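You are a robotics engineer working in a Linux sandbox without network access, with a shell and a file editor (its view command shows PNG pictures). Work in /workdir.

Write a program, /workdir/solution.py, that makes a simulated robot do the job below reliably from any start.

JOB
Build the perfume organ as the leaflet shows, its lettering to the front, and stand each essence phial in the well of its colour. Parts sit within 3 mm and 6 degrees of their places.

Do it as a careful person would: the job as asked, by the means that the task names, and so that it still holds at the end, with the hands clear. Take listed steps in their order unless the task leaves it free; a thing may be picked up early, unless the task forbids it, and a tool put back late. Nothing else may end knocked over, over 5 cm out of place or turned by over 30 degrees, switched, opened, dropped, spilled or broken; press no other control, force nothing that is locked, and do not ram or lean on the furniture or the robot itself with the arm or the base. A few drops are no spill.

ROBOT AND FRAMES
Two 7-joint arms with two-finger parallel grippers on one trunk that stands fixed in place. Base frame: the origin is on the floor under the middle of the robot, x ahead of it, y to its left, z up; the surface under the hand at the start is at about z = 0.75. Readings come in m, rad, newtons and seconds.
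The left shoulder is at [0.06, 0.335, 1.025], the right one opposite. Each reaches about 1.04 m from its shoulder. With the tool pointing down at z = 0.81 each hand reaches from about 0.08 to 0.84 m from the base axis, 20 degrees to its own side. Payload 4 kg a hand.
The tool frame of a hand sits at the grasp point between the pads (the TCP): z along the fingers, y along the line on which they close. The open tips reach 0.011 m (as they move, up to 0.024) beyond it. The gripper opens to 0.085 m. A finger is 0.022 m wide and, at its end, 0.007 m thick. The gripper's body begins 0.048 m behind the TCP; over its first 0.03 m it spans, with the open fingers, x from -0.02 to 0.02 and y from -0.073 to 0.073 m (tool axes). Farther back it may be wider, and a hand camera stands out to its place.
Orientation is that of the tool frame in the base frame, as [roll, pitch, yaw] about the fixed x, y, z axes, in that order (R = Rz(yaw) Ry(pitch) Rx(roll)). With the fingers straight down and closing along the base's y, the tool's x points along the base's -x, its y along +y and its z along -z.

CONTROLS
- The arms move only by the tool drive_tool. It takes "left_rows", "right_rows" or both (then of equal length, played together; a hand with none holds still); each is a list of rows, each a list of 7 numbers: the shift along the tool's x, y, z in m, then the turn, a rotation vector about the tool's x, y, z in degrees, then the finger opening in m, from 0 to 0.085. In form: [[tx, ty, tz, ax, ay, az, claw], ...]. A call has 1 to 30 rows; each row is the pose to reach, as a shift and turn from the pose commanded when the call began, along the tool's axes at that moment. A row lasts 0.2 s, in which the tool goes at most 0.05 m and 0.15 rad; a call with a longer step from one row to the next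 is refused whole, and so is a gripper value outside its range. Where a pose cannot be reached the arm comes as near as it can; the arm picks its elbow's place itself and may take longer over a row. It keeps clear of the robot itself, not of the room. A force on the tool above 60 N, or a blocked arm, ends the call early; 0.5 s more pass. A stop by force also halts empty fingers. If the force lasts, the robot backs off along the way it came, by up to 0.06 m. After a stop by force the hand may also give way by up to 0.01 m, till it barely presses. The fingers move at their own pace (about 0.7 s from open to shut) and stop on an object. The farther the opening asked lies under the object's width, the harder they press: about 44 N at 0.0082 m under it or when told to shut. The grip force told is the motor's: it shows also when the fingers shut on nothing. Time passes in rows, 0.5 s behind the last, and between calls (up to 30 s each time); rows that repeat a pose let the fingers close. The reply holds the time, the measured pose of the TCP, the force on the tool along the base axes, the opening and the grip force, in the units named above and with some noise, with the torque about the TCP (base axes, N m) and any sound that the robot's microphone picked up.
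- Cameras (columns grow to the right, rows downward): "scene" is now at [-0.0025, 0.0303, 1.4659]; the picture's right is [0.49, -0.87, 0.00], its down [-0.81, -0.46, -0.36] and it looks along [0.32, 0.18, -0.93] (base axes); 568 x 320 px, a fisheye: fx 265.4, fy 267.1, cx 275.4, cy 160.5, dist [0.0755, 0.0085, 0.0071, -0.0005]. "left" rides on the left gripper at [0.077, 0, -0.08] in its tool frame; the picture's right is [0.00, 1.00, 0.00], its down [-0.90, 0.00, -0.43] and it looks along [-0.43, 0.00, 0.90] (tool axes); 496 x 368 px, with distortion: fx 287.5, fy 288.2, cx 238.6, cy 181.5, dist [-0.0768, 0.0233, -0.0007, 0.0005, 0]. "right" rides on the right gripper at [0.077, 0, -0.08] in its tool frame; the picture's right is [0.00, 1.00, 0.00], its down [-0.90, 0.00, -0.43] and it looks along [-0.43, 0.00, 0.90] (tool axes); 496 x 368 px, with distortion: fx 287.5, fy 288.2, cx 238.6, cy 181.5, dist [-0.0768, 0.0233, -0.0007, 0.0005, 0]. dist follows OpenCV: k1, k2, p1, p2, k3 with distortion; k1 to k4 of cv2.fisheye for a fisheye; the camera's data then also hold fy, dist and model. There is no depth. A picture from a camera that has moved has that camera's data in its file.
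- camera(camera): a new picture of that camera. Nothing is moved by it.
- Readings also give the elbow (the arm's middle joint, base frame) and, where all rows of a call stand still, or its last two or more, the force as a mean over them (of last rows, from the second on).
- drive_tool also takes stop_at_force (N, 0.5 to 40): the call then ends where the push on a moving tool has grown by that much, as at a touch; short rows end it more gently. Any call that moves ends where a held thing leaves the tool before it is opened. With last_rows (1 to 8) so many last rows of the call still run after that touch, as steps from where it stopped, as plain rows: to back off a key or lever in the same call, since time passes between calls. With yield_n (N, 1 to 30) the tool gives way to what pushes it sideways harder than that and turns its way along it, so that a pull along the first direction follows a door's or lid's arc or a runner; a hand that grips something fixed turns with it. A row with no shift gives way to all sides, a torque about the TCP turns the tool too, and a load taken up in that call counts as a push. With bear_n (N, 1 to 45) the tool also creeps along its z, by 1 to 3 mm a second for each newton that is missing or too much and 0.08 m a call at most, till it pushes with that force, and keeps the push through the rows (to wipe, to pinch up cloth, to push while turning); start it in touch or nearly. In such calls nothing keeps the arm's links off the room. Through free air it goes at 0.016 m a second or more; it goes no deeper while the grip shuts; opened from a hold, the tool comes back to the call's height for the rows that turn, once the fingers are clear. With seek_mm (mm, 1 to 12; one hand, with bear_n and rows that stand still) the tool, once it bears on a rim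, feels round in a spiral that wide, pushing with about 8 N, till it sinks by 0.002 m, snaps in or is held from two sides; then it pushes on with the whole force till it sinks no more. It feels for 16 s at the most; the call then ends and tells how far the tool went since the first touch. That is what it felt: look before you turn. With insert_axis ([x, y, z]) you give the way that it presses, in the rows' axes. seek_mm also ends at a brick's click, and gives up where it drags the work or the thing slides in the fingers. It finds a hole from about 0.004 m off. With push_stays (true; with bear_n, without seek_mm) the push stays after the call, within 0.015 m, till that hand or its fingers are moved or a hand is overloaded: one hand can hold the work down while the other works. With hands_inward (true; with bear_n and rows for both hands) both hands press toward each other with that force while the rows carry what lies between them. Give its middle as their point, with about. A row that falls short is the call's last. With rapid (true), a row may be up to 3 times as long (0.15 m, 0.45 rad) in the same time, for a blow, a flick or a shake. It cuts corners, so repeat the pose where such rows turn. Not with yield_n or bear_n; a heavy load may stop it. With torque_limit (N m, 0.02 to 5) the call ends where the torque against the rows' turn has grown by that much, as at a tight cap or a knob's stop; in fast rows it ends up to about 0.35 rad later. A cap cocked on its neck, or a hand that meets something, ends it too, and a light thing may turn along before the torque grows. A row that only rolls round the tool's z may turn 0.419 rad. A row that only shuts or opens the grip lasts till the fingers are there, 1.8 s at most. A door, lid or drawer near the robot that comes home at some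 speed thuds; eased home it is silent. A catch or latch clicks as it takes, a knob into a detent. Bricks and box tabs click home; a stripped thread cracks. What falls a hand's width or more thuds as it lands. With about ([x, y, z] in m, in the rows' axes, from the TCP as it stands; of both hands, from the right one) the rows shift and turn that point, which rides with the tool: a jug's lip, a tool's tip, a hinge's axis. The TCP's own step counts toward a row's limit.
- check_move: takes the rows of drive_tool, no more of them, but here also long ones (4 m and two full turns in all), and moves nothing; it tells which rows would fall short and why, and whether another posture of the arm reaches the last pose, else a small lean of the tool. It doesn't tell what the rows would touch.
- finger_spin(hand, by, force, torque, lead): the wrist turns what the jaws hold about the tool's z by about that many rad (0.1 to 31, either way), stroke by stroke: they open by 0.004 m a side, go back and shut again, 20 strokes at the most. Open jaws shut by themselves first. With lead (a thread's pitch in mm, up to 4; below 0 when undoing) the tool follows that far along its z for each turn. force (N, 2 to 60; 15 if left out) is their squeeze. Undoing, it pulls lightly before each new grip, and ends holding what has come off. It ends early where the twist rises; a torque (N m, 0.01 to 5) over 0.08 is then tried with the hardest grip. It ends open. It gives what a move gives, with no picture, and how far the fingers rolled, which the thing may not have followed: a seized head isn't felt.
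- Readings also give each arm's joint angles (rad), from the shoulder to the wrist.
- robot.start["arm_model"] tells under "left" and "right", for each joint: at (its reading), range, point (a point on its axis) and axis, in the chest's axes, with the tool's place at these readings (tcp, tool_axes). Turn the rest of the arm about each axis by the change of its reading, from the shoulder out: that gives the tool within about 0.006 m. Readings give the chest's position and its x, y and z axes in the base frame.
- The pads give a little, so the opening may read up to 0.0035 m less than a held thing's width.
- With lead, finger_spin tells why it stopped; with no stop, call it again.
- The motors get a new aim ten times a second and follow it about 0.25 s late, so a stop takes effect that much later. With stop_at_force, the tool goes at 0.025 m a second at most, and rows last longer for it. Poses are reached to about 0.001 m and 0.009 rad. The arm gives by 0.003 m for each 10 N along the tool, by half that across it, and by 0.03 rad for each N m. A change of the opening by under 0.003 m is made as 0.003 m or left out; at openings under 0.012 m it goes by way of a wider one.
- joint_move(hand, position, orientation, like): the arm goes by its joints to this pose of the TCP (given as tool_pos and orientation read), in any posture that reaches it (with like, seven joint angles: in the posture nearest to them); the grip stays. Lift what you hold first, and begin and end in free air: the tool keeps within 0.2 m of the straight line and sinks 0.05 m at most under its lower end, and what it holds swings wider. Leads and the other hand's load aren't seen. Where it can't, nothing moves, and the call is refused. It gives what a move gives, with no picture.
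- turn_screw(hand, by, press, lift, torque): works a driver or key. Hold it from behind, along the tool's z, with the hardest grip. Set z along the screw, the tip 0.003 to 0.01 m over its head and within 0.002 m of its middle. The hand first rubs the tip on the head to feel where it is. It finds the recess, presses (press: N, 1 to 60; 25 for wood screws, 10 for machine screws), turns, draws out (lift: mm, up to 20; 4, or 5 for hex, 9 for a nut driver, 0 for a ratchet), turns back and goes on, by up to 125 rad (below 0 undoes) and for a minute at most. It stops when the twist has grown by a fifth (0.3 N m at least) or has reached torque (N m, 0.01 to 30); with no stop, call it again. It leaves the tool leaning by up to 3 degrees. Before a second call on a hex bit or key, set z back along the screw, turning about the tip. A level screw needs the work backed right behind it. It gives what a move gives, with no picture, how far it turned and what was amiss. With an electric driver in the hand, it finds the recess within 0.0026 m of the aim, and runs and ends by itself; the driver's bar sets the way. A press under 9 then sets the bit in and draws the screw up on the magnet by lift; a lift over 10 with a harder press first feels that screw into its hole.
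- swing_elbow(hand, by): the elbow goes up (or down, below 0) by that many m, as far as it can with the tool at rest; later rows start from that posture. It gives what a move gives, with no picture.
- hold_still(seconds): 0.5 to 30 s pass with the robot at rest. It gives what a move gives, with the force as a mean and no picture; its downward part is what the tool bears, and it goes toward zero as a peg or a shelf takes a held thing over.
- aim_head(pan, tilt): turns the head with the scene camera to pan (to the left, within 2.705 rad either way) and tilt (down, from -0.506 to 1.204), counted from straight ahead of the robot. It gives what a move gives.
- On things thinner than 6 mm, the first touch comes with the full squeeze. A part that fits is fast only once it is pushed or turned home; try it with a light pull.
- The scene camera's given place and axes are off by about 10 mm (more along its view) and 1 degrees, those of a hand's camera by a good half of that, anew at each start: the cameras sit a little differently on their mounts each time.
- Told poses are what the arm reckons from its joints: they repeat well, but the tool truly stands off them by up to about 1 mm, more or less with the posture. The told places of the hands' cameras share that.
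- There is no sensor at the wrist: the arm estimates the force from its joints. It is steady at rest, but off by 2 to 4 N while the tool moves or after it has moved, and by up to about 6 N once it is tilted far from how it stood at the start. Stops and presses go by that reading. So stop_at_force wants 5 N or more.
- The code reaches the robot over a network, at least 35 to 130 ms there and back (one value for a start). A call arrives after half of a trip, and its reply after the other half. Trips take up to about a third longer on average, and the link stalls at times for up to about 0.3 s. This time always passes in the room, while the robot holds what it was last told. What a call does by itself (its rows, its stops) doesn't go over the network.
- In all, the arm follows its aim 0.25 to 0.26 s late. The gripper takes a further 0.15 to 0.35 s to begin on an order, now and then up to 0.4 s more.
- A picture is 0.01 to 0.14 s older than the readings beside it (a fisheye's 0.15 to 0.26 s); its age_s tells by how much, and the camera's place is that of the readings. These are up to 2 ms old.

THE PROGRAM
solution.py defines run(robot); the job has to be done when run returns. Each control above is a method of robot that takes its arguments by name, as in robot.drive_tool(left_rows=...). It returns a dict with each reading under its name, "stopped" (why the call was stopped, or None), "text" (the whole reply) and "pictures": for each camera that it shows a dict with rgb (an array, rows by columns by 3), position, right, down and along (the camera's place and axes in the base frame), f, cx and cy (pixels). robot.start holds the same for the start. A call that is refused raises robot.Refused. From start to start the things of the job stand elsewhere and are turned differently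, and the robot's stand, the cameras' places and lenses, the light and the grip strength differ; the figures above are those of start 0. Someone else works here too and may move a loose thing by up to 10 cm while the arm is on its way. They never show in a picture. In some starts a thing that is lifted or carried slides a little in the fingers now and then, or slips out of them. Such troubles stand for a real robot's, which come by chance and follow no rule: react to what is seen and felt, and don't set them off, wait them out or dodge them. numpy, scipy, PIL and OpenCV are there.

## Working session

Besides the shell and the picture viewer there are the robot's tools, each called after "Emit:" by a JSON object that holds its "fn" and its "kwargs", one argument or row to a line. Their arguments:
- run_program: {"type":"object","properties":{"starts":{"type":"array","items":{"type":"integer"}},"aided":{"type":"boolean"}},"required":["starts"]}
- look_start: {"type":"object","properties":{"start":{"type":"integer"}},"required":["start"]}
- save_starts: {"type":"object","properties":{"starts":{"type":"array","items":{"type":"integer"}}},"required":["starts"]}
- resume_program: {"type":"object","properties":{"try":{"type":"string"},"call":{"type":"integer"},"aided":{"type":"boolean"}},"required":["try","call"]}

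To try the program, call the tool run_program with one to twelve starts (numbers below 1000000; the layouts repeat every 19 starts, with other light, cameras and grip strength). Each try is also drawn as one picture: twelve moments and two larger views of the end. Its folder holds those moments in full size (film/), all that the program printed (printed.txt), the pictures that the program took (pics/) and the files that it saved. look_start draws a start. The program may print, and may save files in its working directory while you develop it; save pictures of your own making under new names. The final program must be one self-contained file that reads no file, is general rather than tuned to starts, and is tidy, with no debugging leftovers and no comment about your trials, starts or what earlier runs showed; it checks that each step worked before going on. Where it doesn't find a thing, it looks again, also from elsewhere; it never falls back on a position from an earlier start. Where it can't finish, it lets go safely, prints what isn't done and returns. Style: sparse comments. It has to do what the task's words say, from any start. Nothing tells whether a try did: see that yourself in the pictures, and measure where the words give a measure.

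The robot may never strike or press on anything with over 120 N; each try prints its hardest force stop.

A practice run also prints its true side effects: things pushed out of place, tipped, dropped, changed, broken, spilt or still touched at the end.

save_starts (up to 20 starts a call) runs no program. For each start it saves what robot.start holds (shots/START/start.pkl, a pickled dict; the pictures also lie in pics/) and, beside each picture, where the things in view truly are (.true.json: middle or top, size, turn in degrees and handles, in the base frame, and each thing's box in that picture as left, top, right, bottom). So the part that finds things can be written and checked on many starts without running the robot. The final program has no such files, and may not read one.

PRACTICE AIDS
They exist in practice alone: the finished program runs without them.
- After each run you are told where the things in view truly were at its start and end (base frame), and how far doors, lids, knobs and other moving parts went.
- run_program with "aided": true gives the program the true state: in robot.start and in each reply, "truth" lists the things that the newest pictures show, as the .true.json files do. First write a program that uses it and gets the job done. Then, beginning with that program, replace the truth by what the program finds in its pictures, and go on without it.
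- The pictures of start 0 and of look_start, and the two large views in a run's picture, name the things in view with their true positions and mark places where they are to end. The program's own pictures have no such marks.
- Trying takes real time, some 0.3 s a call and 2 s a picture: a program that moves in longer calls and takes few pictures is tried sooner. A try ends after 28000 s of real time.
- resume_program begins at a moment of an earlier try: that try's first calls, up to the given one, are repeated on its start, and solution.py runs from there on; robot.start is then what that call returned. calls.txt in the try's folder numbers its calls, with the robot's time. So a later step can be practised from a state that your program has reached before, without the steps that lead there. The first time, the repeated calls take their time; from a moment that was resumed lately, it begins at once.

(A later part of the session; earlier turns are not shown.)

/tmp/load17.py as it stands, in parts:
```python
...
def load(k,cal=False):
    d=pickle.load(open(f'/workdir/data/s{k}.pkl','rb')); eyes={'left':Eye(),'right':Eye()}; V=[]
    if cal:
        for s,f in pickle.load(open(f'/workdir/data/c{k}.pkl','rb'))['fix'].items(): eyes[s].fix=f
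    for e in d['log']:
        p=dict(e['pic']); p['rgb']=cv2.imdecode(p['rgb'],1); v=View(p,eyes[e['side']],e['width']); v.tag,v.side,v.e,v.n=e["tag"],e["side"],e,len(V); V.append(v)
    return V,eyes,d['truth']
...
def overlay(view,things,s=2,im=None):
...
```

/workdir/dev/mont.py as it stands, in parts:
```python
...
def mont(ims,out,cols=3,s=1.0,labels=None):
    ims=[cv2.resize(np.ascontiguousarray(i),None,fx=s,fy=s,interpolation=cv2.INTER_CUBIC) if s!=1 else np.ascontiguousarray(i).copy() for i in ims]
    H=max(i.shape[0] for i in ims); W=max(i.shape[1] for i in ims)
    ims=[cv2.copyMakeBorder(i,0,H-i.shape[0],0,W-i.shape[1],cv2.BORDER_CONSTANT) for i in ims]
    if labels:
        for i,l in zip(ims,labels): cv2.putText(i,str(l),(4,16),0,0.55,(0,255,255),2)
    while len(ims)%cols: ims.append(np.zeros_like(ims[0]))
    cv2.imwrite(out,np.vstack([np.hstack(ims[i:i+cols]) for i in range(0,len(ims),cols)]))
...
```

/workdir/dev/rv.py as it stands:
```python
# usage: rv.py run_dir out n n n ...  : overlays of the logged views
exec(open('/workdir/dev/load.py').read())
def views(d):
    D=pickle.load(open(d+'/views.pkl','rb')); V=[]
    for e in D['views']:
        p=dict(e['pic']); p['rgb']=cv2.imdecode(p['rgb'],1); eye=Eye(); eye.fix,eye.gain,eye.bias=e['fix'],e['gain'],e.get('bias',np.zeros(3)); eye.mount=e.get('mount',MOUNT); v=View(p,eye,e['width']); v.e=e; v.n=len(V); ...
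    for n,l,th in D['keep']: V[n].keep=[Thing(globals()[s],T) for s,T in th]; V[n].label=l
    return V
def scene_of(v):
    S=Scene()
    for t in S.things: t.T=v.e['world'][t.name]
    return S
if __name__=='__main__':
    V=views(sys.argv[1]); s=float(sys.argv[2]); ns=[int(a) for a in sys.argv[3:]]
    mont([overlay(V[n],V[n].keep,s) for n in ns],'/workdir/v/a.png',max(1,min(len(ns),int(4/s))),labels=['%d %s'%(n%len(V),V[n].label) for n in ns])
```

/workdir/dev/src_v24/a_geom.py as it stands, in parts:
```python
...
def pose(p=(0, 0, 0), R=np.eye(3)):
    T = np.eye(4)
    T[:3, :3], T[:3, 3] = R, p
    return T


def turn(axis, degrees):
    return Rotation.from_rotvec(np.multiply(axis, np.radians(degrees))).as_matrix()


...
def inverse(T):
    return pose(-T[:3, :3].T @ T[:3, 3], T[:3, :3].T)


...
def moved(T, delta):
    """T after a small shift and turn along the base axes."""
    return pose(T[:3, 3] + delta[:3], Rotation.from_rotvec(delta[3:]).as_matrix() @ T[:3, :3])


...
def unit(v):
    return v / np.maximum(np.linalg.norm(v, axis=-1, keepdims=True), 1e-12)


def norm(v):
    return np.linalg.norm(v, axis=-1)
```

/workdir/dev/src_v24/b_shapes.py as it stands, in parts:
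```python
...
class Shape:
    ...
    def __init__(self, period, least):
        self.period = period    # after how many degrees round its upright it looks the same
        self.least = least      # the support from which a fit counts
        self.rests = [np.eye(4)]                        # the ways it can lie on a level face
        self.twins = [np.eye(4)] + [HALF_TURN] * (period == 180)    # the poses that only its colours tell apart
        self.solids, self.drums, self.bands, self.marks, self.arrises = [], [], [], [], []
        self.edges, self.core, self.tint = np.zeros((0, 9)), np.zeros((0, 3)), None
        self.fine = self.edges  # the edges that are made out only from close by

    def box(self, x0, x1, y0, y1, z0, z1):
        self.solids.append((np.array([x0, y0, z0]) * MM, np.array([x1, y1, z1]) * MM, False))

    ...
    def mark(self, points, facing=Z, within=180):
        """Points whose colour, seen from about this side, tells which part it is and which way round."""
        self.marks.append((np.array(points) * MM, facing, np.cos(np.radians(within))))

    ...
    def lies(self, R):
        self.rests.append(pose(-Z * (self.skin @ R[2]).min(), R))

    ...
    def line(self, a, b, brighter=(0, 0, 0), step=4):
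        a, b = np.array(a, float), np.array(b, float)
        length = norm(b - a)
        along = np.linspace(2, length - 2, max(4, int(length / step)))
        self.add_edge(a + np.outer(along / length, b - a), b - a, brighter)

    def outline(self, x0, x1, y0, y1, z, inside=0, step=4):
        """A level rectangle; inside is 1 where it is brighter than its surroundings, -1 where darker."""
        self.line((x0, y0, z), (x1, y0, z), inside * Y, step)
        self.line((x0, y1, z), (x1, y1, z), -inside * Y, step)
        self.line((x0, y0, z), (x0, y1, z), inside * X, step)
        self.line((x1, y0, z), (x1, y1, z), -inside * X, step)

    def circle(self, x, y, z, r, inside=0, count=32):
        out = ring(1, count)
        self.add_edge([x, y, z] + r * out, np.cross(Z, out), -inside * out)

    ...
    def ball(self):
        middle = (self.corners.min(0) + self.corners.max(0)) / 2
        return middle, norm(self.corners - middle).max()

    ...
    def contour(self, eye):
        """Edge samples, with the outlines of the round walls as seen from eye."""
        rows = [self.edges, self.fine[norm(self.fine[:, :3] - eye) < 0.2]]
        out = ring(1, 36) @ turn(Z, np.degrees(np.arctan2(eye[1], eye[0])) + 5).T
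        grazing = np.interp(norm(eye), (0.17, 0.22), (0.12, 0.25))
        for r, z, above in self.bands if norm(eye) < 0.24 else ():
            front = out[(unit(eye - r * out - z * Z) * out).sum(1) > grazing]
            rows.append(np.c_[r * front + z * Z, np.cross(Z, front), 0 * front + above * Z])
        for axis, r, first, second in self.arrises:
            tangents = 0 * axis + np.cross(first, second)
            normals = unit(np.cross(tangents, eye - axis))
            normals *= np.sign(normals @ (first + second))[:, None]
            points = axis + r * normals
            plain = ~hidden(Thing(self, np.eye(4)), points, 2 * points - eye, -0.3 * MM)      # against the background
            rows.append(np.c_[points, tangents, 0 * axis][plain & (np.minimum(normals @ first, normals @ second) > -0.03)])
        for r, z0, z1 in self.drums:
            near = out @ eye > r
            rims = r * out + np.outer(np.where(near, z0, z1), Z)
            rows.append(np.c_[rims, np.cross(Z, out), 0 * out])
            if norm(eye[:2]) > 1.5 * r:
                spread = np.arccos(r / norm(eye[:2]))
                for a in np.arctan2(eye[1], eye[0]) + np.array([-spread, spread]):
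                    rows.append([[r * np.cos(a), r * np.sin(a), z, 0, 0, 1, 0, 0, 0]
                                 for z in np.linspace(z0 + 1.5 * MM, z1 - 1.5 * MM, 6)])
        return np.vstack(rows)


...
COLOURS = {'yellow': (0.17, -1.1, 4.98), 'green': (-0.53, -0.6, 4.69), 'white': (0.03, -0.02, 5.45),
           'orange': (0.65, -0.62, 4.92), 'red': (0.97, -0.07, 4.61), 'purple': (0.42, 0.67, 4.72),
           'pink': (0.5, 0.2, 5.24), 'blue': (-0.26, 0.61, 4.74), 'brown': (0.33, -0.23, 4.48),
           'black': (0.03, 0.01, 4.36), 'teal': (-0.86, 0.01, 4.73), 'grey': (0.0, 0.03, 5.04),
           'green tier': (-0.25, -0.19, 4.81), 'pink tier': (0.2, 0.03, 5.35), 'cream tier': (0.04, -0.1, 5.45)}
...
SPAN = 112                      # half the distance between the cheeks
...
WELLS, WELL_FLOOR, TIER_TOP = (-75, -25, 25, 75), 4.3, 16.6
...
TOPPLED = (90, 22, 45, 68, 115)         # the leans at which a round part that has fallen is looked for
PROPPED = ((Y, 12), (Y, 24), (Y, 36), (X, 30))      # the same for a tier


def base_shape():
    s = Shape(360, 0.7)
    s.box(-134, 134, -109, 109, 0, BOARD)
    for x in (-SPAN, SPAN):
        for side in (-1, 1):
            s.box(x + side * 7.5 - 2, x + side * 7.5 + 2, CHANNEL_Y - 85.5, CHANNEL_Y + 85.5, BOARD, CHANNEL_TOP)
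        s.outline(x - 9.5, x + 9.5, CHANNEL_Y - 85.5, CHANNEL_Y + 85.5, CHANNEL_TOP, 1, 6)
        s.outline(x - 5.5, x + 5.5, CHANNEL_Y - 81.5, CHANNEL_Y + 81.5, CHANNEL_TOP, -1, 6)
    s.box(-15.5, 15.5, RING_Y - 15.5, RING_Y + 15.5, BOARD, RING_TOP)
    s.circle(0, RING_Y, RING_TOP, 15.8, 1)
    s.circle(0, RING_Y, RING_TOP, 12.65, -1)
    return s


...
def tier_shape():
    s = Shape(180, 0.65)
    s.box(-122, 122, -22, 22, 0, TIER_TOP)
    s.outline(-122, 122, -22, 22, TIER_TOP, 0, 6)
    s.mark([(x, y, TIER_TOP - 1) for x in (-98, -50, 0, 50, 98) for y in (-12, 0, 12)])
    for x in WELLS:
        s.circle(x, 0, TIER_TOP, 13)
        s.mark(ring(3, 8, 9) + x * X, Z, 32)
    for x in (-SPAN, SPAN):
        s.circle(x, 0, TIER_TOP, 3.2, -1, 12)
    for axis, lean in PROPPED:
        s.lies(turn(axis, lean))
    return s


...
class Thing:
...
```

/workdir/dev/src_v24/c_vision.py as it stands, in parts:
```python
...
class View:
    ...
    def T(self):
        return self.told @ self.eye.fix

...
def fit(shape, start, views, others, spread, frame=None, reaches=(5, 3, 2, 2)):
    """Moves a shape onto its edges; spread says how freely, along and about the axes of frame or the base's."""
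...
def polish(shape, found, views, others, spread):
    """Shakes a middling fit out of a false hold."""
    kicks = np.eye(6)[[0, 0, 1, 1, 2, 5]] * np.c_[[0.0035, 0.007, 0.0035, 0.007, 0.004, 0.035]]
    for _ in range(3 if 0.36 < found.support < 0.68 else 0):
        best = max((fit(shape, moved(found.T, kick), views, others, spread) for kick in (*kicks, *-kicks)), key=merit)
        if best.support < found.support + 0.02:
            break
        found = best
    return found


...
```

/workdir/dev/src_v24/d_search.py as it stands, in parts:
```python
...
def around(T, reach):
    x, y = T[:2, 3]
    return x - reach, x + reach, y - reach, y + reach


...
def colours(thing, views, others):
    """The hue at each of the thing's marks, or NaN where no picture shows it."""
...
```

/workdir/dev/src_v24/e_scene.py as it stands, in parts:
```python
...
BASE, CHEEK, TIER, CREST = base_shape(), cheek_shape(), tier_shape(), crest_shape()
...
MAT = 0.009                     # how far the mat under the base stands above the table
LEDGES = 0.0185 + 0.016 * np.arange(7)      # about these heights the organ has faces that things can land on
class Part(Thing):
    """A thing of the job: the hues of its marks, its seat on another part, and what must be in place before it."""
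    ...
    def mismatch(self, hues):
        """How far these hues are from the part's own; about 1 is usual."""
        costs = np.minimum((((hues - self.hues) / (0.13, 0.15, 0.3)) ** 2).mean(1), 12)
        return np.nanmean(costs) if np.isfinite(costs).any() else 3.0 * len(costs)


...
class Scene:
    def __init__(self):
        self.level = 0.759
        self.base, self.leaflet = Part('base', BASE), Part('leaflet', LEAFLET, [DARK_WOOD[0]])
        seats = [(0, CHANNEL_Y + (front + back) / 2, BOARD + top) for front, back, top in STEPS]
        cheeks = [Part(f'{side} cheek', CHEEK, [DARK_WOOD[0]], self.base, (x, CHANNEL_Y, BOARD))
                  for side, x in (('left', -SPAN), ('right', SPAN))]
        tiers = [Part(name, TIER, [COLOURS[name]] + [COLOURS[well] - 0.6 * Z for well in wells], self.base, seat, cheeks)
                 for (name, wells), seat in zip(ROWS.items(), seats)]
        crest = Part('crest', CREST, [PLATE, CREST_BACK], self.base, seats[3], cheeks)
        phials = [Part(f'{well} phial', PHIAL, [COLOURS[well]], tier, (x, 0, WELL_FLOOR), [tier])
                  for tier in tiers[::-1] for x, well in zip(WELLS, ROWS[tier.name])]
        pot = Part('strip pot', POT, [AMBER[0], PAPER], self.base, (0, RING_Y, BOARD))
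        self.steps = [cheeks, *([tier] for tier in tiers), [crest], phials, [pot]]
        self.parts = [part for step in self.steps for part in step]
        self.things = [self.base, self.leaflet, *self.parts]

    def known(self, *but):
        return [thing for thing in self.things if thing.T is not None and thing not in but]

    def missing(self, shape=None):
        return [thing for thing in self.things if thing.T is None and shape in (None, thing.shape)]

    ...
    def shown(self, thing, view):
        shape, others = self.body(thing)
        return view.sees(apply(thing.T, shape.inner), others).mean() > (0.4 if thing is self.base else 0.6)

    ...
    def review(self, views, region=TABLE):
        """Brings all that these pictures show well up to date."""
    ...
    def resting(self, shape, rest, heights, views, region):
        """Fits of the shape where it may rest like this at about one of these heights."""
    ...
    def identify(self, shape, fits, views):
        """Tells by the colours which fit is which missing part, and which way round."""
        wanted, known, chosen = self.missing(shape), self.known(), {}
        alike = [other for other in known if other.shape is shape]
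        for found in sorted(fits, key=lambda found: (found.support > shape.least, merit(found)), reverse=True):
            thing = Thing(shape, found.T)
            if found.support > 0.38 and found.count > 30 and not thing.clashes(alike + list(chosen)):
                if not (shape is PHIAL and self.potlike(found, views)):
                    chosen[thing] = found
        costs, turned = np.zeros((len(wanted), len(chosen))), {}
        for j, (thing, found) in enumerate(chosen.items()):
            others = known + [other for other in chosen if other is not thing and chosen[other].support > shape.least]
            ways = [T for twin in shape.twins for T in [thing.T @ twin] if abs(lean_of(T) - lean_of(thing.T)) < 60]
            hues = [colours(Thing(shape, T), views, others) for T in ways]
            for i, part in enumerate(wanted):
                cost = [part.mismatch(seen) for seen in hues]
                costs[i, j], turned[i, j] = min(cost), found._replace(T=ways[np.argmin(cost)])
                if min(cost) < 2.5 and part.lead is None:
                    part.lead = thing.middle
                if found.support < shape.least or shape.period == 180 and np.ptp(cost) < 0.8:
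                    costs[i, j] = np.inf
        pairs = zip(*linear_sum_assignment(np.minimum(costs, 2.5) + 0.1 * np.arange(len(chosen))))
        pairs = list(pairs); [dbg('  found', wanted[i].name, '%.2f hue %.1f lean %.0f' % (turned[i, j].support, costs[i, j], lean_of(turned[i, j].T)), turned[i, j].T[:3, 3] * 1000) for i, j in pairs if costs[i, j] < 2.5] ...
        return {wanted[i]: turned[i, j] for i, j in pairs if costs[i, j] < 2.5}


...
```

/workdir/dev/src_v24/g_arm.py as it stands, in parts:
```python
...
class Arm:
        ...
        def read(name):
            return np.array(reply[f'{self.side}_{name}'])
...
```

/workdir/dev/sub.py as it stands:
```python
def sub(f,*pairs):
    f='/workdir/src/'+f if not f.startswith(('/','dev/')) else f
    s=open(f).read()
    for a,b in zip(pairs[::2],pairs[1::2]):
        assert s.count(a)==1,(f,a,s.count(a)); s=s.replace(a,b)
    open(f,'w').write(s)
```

View /workdir/v/a.png

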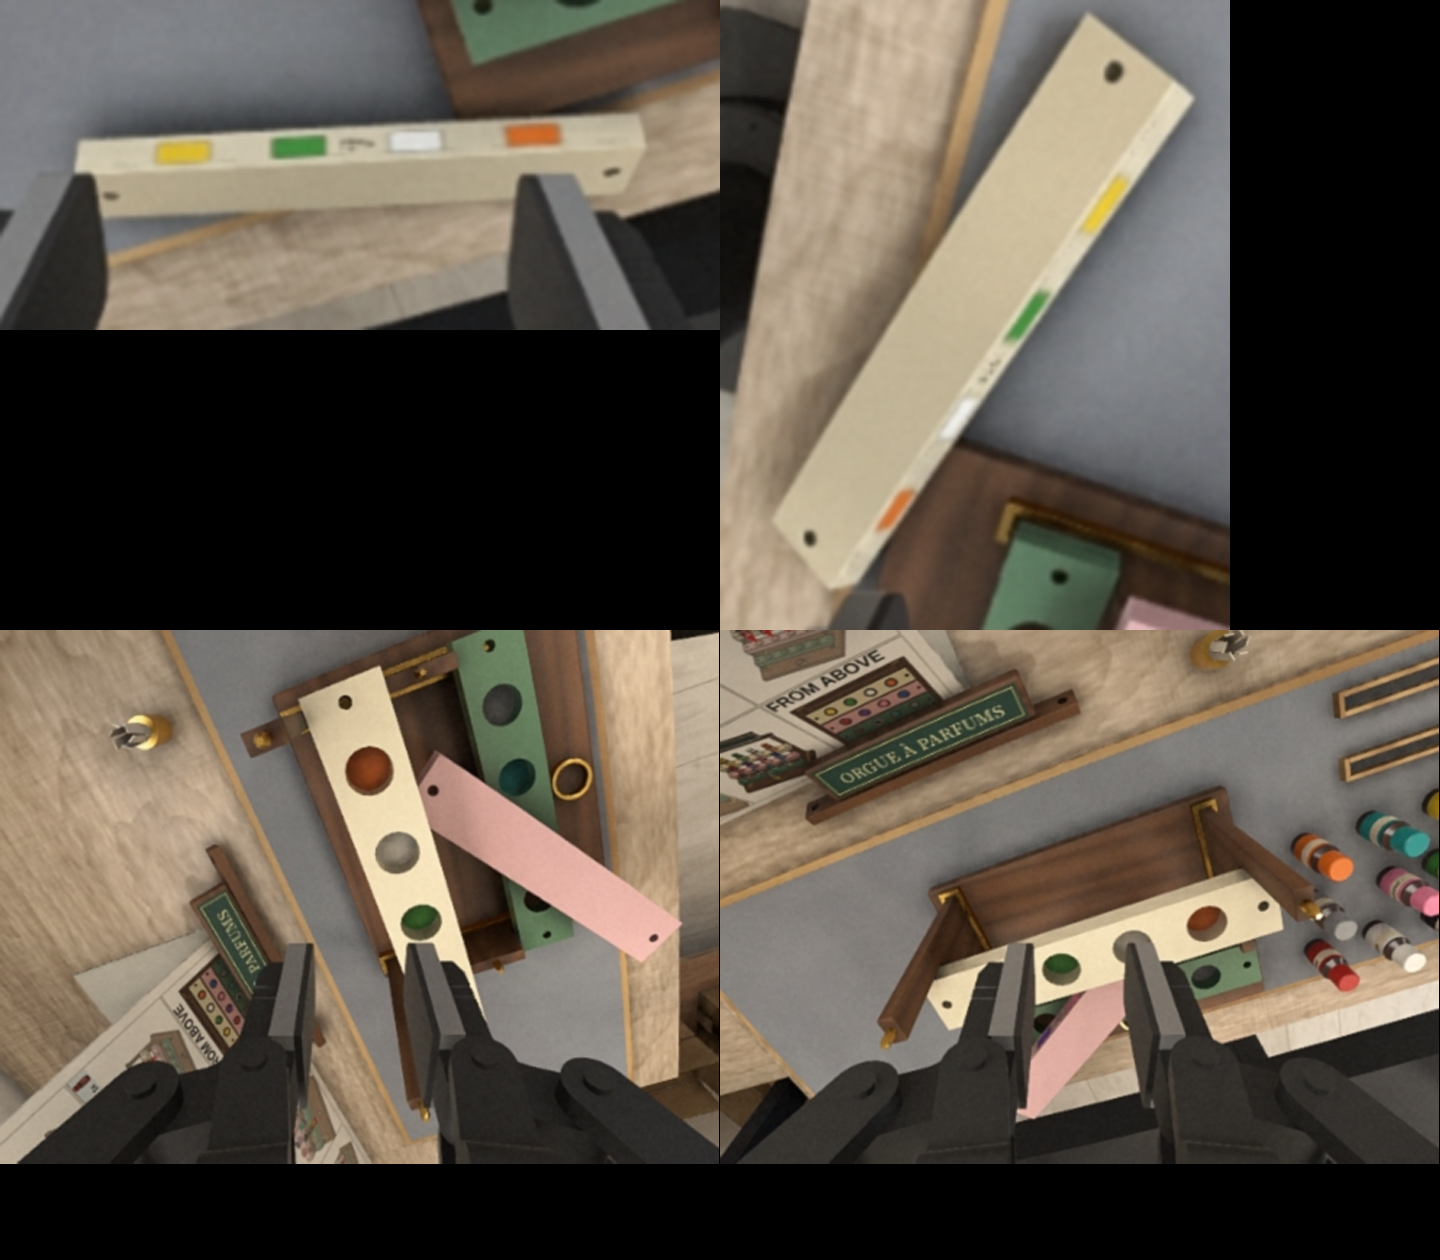

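```bash
cd /workdir && python3 - <<'EOF'
exec(open('/workdir/dev/sub.py').read())
sub('b_shapes.py',
'''        self.fine = self.edges  # the edges that are made out only from close by
''','''        self.fine = self.edges  # the edges that are made out only from close by
        self.under = self.edges     # those that count only when it is seen from below
''',
'''        rows = [self.edges, self.fine[norm(self.fine[:, :3] - eye) < 0.2]]
''','''        rows = [self.edges, self.fine[norm(self.fine[:, :3] - eye) < 0.2], self.under[self.under[:, 2] > eye[2] - 0.02]]
''',
'''PROPPED = ((Y, 12), (Y, 24), (Y, 36), (X, 30))      # the same for a tier
''','''# the same for a tier: how far it is rolled over, and how far one end is up
PROPPED = ((0, 12), (0, 24), (0, 36), (30, 0), (90, 0), (90, 15), (180, 0), (180, 15), (180, 30))
''',
'''    s.box(-122, 122, -22, 22, 0, TIER_TOP)
    s.outline(-122, 122, -22, 22, TIER_TOP, 0, 6)
''','''    s.box(-122, 122, -22, 22, 0, TIER_TOP)
    s.outline(-122, 122, -22, 22, 0, 0, 6)
    for x in (-SPAN, SPAN):
        s.circle(x, 0, 0, 3.2, -1, 12)
        for y in (-22, 22):
            s.line((np.sign(x) * 122, y, 0), (np.sign(x) * 122, y, TIER_TOP))
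    s.edges, s.under = s.under, s.edges
    s.outline(-122, 122, -22, 22, TIER_TOP, 0, 6)
''',
'''    for x in (-SPAN, SPAN):
        s.circle(x, 0, TIER_TOP, 3.2, -1, 12)
    for axis, lean in PROPPED:
        s.lies(turn(axis, lean))
''','''    for x in WELLS:
        s.mark([(x + dx, -22, 8.5) for dx in (-7, -3, 0, 3, 7)], unit(-2 * Y - Z), 50)
    for x in (-SPAN, SPAN):
        s.circle(x, 0, TIER_TOP, 3.2, -1, 12)
    for roll, pitch in PROPPED:
        s.lies(turn(Y, pitch) @ turn(X, roll))
''')
sub('e_scene.py','''        tiers = [Part(name, TIER, [COLOURS[name]] + [COLOURS[well] - 0.6 * Z for well in wells], self.base, seat, cheeks)
''','''        tiers = [Part(name, TIER, [COLOURS[name]] + [COLOURS[well] - shade * Z for shade in (0.6, 0.1) for well in wells],
                      self.base, seat, cheeks)
''')
EOF
cat > dev/t_f2.py <<'EOF'
# t_f2.py run what [k] : replays the review after the drop of "what"
exec(open('/workdir/dev/rv.py').read().split("if __name__")[0])
dbg=lambda *a:print(*a) if 'found' in a[0] else 0
what=sys.argv[1]; ims=[]; lab=[]
for k in sys.argv[2:]:
    d=glob.glob('/workdir/runs/'+k)[0]; L=open(d+'/log.txt').read().split('\n')
    c=[int(l.split()[1]) for l in L if 'slipped' in l and what in l][-1]
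    V=views(d); vs=[v for v in V if v.e['call']>c][:6]; S=scene_of(vs[0]); S.level=S.base.T[2,3]
    D=pickle.load(open(d+'/views.pkl','rb'))['calls']; e=[v for v in V if v.e['call']<=c][-1]; i=0 if e.side=='left' else 3
    p=[x for x in D if x[0]<=c and x[4][i] is not None][-1][4][i]
    lost=[t for t in S.missing() if what in t.name]
    for t in lost: t.dropped=True
    for t in S.missing():
        if t not in lost: S.things.remove(t)
    t=time.time(); S.review(vs,around(pose(p),0.22)); print(k,'time %.0f'%(time.time()-t),'missing',[p.name for p in S.missing()],[t.lead for t in S.missing()],flush=True)
    for t in lost:
        if t.T is not None: print('   R',t.T[2,:3],np.round(np.nan_to_num(colours(t,vs,S.known(t))-t.hues,nan=9),2).tolist()); pickle.dump({x.name:x.T for x in S.things},open('/tmp/w_%s_%s.pkl'%(k[-3:],what),'wb'))
    ims+=[overlay(v,[t for t in S.known() if t in lost],1) for v in vs[1::2]]; lab+=['%s %d'%(k[-3:],v.n) for v in vs[1::2]]
mont(ims,'/workdir/v/%s.png'%what,3,labels=lab)
EOF
timeout 570 python3 -m cProfile -o /tmp/prof dev/t_f2.py tier 045_start102 045_start104 045_start105; python3 -c "
import pstats; pstats.Stats('/tmp/prof').sort_stats('cumtime').print_stats(22)" | cut -c1-130 | tail -26
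```

```text
045_start102 time 184 missing ['pink tier'] [array([0.66, 0.13, 0.78])]
045_start104 time 148 missing ['cream tier'] [array([0.3 , 0.16, 0.78])]
045_start105 time 181 missing ['green tier', 'cream tier'] [array([0.32, 0.26, 0.78]), array([0.33, 0.21, 0.76])]

   ncalls  tottime  percall  cumtime  percall filename:lineno(function)
    513/1    0.054    0.000  518.097  518.097 {built-in method builtins.exec}
        1    0.020    0.020  518.097  518.097 dev/t_f2.py:1(<module>)
        3    0.001    0.000  512.333  170.778 <string>:941(review)
        3    0.014    0.005  501.348  167.116 <string>:952(search)
       60    0.029    0.000  489.169    8.153 <string>:980(resting)
     2210    3.452    0.002  282.857    0.128 <string>:619(fit)
3868706/3868466    1.387    0.000  226.506    0.000 {built-in method builtins.sorted}
    24060    0.035    0.000  225.174    0.009 <string>:984(<genexpr>)
      240    2.295    0.010  225.136    0.938 <string>:715(scan)
6599/3175    0.015    0.000  218.875    0.069 {built-in method builtins.max}
    62549    0.283    0.000  212.027    0.003 <string>:626(<genexpr>)
    53584   12.814    0.000  211.744    0.004 <string>:572(__init__)
      480    0.357    0.001  179.156    0.373 <string>:727(layers)
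     3414   30.537    0.009  178.584    0.052 <string>:694(edge_map)
    54577    4.413    0.000  156.825    0.003 <string>:535(sees)
     1320    0.021    0.000  111.812    0.085 <string>:988(<genexpr>)
   371050   32.517    0.000   90.765    0.000 <string>:550(hidden)
      236    0.004    0.000   90.130    0.382 <string>:648(polish)
      793    0.016    0.000   90.114    0.114 <string>:652(<genexpr>)
  7128735   74.965    0.000   74.965    0.000 {method 'reduce' of 'numpy.ufunc' objects}
   944261   35.946    0.000   66.911    0.000 <string>:494(project)
   202022    1.314    0.000   53.250    0.000 <string>:509(sample)
```

```bash
cd /workdir && cat > dev/t_f3.py <<'EOF'
# t_f3.py run what rest-indices heights
exec(open('/workdir/dev/rv.py').read().split("if __name__")[0])
what=sys.argv[2]; d=glob.glob('/workdir/runs/'+sys.argv[1])[0]; L=open(d+'/log.txt').read().split('\n')
c=[int(l.split()[1]) for l in L if 'slipped' in l and what in l][-1]
V=views(d); vs=[v for v in V if v.e['call']>c][:6]; S=scene_of(vs[0]); S.level=S.base.T[2,3]
D=pickle.load(open(d+'/views.pkl','rb'))['calls']; e=[v for v in V if v.e['call']<=c][-1]; i=0 if e.side=='left' else 3
p=[x for x in D if x[0]<=c and x[4][i] is not None][-1][4][i]
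part=[t for t in S.missing() if what in t.name][0]; shape=part.shape; best=[]
for r in map(int,sys.argv[3].split(',')):
    for hs,reg in (([S.level-MAT/2],around(pose(p),0.22)),(S.level+LEDGES,around(S.base.T,0.15))):
        fs=S.resting(shape,shape.rests[r],hs,vs,reg); best+=fs
        for f in fs[:2]: print(r,len(hs),'%.2f %.2f'%(f.support,f.weakest),f.count,(Thing(shape,f.T).middle*1000).round(),f.T[2,:3],['%.1f'%part.mismatch(colours(Thing(shape,f.T@t),vs,S.known())) for t in shape.twins])
f=max(best,key=merit)
for t in shape.twins: print((colours(Thing(shape,f.T@t),vs,S.known())-part.hues).round(2).tolist())
mont([overlay(v,[Thing(shape,f.T)],1.1) for v in vs],'/workdir/v/%s.png'%(sys.argv[4] if len(sys.argv)>4 else 'a'),3)
EOF
(python3 dev/t_f3.py 045_start104 tier 5,6 a > /tmp/o1 &  python3 dev/t_f3.py 045_start102 tier 7,8 b > /tmp/o2; wait); cat /tmp/o1 /tmp/o2 | cut -c1-260
```

```text
5 1 0.41 0.31 980 [323. 185. 778.] [ 0.  1. -0.] ['0.6', '7.1']
5 1 0.41 0.15 1307 [297. 157. 784.] [-0.  1. -0.] ['1.6', '7.3']
5 7 0.38 0.23 1092 [337. 130. 799.] [-0.01  1.    0.02] ['0.1', '6.5']
5 7 0.32 0.17 1144 [342. 143. 791.] [-0.  1. -0.] ['0.6', '7.3']
6 1 0.36 0.13 1323 [307. 190. 800.] [-0.26  0.97 -0.  ] ['1.4', '7.1']
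6 1 0.30 0.08 953 [325. 192. 809.] [-0.26  0.97  0.  ] ['0.7', '7.1']
6 7 0.26 0.11 661 [336. 127. 898.] [-0.26  0.97  0.  ] ['1.1', '7.9']
6 7 0.29 0.17 1120 [375. 114. 830.] [-0.26  0.96  0.04] ['3.0', '7.9']
[[0.06, -0.0, -0.38], [nan, nan, nan], [nan, nan, nan], [nan, nan, nan], [nan, nan, nan], [nan, nan, nan], [nan, nan, nan], [nan, nan, nan], [nan, nan, nan]]
[[0.06, -0.0, -0.38], [nan, nan, nan], [nan, nan, nan], [nan, nan, nan], [nan, nan, nan], [-0.09, 0.98, 0.25], [0.62, 0.48, 0.52], [0.06, -0.1, -0.36], [-0.58, 0.49, 0.14]]
7 1 0.58 0.00 580 [630.  81. 748.] [-0.  -0.1 -1. ] ['1.4', '1.4']
7 1 0.58 0.00 579 [630.  82. 748.] [-0.   -0.1  -0.99] ['1.4', '1.4']
7 7 0.96 0.93 846 [444. 147. 818.] [-0.  0. -1.] ['0.4', '0.0']
7 7 0.96 0.93 846 [444. 147. 818.] [ 0. -0. -1.] ['0.0', '0.4']
8 1 0.25 0.04 736 [625. 163. 792.] [-0.26 -0.   -0.97] ['1.4', '6.9']
8 1 0.25 0.02 710 [626.  97. 789.] [-0.26  0.   -0.97] ['1.4', '6.9']
8 7 0.96 0.93 846 [444. 147. 818.] [-0.  0. -1.] ['0.4', '0.0']
8 7 0.33 0.34 857 [443. 143. 845.] [-0.26 -0.   -0.97] ['5.4', '0.0']
[[0.01, -0.0, -0.02], [nan, nan, nan], [nan, nan, nan], [nan, nan, nan], [nan, nan, nan], [0.05, 0.01, -0.25], [0.1, 0.07, -0.28], [0.02, 0.0, -0.28], [0.15, -0.02, -0.23]]
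[[0.01, -0.0, -0.02], [nan, nan, nan], [nan, nan, nan], [nan, nan, nan], [nan, nan, nan], [nan, nan, nan], [nan, nan, nan], [nan, nan, nan], [nan, nan, nan]]
```

```bash
cd /workdir && python3 - <<'EOF'
exec(open('/workdir/dev/sub.py').read())
sub('c_vision.py',
'''    for _ in range(3 if 0.36 < found.support < 0.68 else 0):
        best = max((fit(shape, moved(found.T, kick), views, others, spread) for kick in (*kicks, *-kicks)), key=merit)
''','''    middle = pose(shape.ball[0])
    rolls = [middle @ pose(R=turn(X, angle)) @ inverse(middle) for angle in (-32, -16, 16, 32) if shape.period == 180]
    for _ in range(3 if 0.36 < found.support < 0.68 else 0):
        guesses = [moved(found.T, kick) for kick in (*kicks, *-kicks)] + [found.T @ roll for roll in rolls]
        best = max((fit(shape, guess, views, others, spread) for guess in guesses), key=merit)
''')
sub('e_scene.py',
'''            for i, part in enumerate(wanted):
                cost = [part.mismatch(seen) for seen in hues]
                costs[i, j], turned[i, j] = min(cost), found._replace(T=ways[np.argmin(cost)])
                if min(cost) < 2.5 and part.lead is None:
                    part.lead = thing.middle
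                if found.support < shape.least or shape.period == 180 and np.ptp(cost) < 0.8:
''','''            shown = np.isfinite(hues)[..., 0].sum(1)
            for i, part in enumerate(wanted):
                cost = np.array([part.mismatch(seen) for seen in hues])
                doubt = (cost - 2.5) * shown / max(shown.max(), 1)
                costs[i, j], turned[i, j] = cost[doubt.argmin()], found._replace(T=ways[doubt.argmin()])
                if costs[i, j] < 2.5 and part.lead is None:
                    part.lead = thing.middle
                if found.support < shape.least or shape.period == 180 and np.ptp(doubt) < 0.8:
''',"for shade in (0.6, 0.1)","for shade in (0.6, 0.25)")
EOF
(python3 dev/t_f3.py 045_start104 tier 5,7 a > /tmp/o1 &  python3 dev/t_f3.py 045_start105 tier 5,7,8 b > /tmp/o2; wait); cat /tmp/o1 /tmp/o2 | cut -c1-260
```

```text
5 1 0.41 0.31 980 [323. 185. 778.] [ 0.  1. -0.] ['0.6', '7.1']
5 1 0.41 0.15 1307 [297. 157. 784.] [-0.  1. -0.] ['1.6', '7.4']
5 7 0.38 0.23 1092 [337. 130. 799.] [-0.01  1.    0.02] ['0.1', '6.5']
5 7 0.32 0.17 1144 [342. 143. 791.] [-0.  1. -0.] ['0.6', '7.4']
7 1 0.34 0.08 338 [611. 263. 765.] [-0.03  0.15 -0.99] ['1.3', '6.8']
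7 1 0.52 0.03 912 [359. 254. 777.] [ 0.   -0.52 -0.85] ['7.3', '0.3']
[[0.02, -0.03, -0.26], [nan, nan, nan], [nan, nan, nan], [nan, nan, nan], [nan, nan, nan], [-0.18, 1.19, 0.29], [0.57, 0.52, 0.95], [0.01, -0.05, 0.19], [-0.61, 0.53, 0.55]]
[[0.02, -0.03, -0.26], [nan, nan, nan], [nan, nan, nan], [nan, nan, nan], [nan, nan, nan], [nan, nan, nan], [nan, nan, nan], [nan, nan, nan], [nan, nan, nan]]
5 1 0.34 0.10 970 [365. 241. 777.] [ 0.04  1.   -0.05] ['1.8', '4.5']
5 1 0.30 0.14 814 [368. 217. 778.] [ 0.  1. -0.] ['2.3', '3.6']
5 7 0.44 0.26 1169 [363. 190. 794.] [ 0.    0.99 -0.16] ['2.1', '2.7']
5 7 0.27 0.19 844 [377. 164. 802.] [ 0.  1. -0.] ['0.5', '3.2']
7 1 0.39 0.01 533 [626. 159. 753.] [ 0.01 -0.   -1.  ] ['4.9', '2.1']
7 1 0.35 0.01 491 [626. 164. 753.] [ 0. -0. -1.] ['4.9', '2.1']
7 7 0.31 0.02 681 [618. 155. 783.] [ 0.  0. -1.] ['4.2', '2.0']
7 7 0.27 0.02 673 [618. 151. 785.] [ 0.  0. -1.] ['4.3', '2.0']
8 1 0.88 0.84 782 [316. 265. 776.] [ 0. -0. -1.] ['0.0', '0.4']
8 1 0.26 0.04 589 [618. 159. 783.] [-0.26 -0.   -0.97] ['1.9', '4.0']
8 7 0.25 0.08 637 [616. 161. 853.] [-0.26 -0.   -0.97] ['2.9', '5.1']
8 7 0.24 0.07 642 [610. 271. 885.] [-0.26 -0.   -0.97] ['4.8', '2.9']
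[[0.01, -0.01, -0.09], [nan, nan, nan], [nan, nan, nan], [nan, nan, nan], [nan, nan, nan], [nan, nan, nan], [nan, nan, nan], [nan, nan, nan], [nan, nan, nan]]
[[0.01, -0.01, -0.09], [nan, nan, nan], [nan, nan, nan], [nan, nan, nan], [nan, nan, nan], [-0.04, -0.11, -0.03], [-0.01, -0.15, -0.39], [0.16, -0.03, -0.13], [-0.03, 0.01, -0.14]]
```

```bash
cd /workdir && python3 dev/t_f3.py 045_start104 tier 5 a > /dev/null
```

```text
(no output)
```

View /workdir/v/a.png

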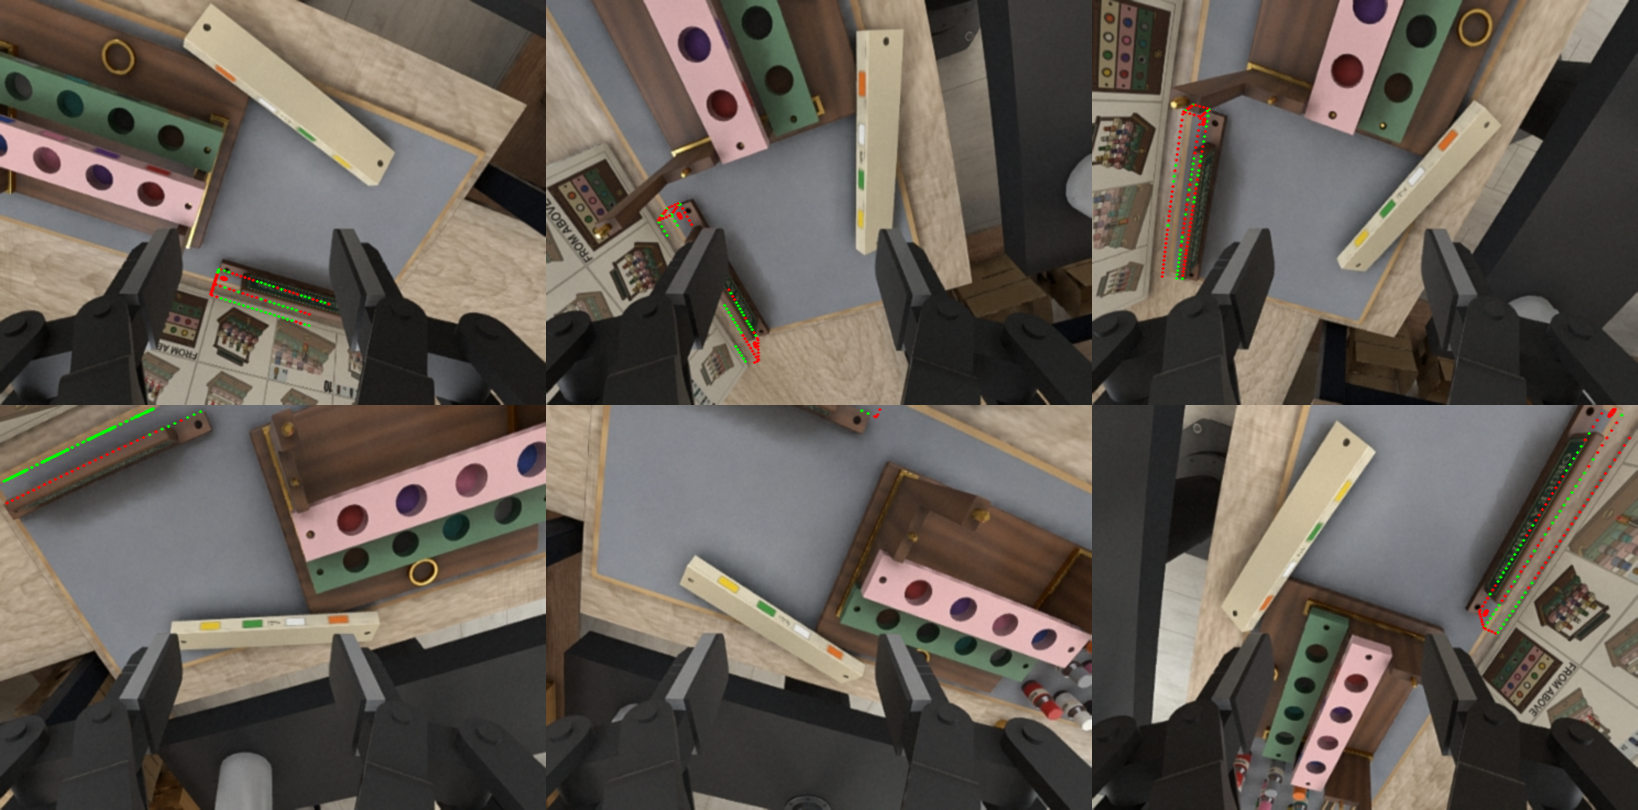

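```bash
cd /workdir && python3 - <<'EOF'
exec(open('/workdir/dev/sub.py').read())
sub('b_shapes.py','(30, 0), (90, 0), (90, 15), (180, 0)','(40, 0), (90, 0), (135, 0), (180, 0)')
EOF
(python3 dev/t_f3.py 045_start104 tier 6 a > /tmp/o1 &  python3 dev/t_f3.py 045_start104 tier 4,7 b > /tmp/o2; wait); cat /tmp/o1 /tmp/o2 | cut -c1-260
```

```text
6 1 0.94 0.88 923 [337. 181. 777.] [-0.    0.52 -0.85] ['0.1', '0.4']
6 1 0.55 0.14 409 [605. 256. 784.] [-0.04  0.69 -0.72] ['1.3', '7.3']
6 7 0.38 0.44 527 [411.  -1. 830.] [-0.    0.71 -0.71] ['4.5', '7.3']
6 7 0.35 0.36 555 [411.  11. 830.] [ 0.    0.71 -0.71] ['4.7', '8.0']
[[0.02, -0.01, -0.16], [nan, nan, nan], [nan, nan, nan], [nan, nan, nan], [nan, nan, nan], [nan, nan, nan], [nan, nan, nan], [nan, nan, nan], [nan, nan, nan]]
[[0.02, -0.01, -0.16], [nan, nan, nan], [nan, nan, nan], [nan, nan, nan], [nan, nan, nan], [-0.03, -0.06, 0.28], [-0.15, -0.07, 0.16], [-0.03, 0.05, 0.31], [-0.02, -0.19, 0.07]]
4 1 0.23 0.09 1026 [234. 177. 780.] [0.   0.64 0.77] ['8.0', '8.7']
4 1 0.23 0.08 1012 [234. 253. 780.] [-0.    0.64  0.77] ['9.4', '8.9']
4 7 0.28 0.15 1009 [457.  11. 857.] [-0.    0.64  0.77] ['5.5', '9.8']
4 7 0.19 0.14 837 [363.  32. 819.] [-0.    0.64  0.77] ['7.7', '7.4']
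7 1 0.34 0.08 338 [611. 263. 765.] [-0.03  0.15 -0.99] ['1.3', '6.8']
7 1 0.52 0.03 912 [359. 254. 777.] [ 0.   -0.52 -0.85] ['7.3', '0.3']
[[0.02, -0.03, -0.26], [nan, nan, nan], [nan, nan, nan], [nan, nan, nan], [nan, nan, nan], [-0.18, 1.19, 0.29], [0.57, 0.52, 0.95], [0.01, -0.05, 0.19], [-0.61, 0.53, 0.55]]
[[0.02, -0.03, -0.26], [nan, nan, nan], [nan, nan, nan], [nan, nan, nan], [nan, nan, nan], [nan, nan, nan], [nan, nan, nan], [nan, nan, nan], [nan, nan, nan]]
```

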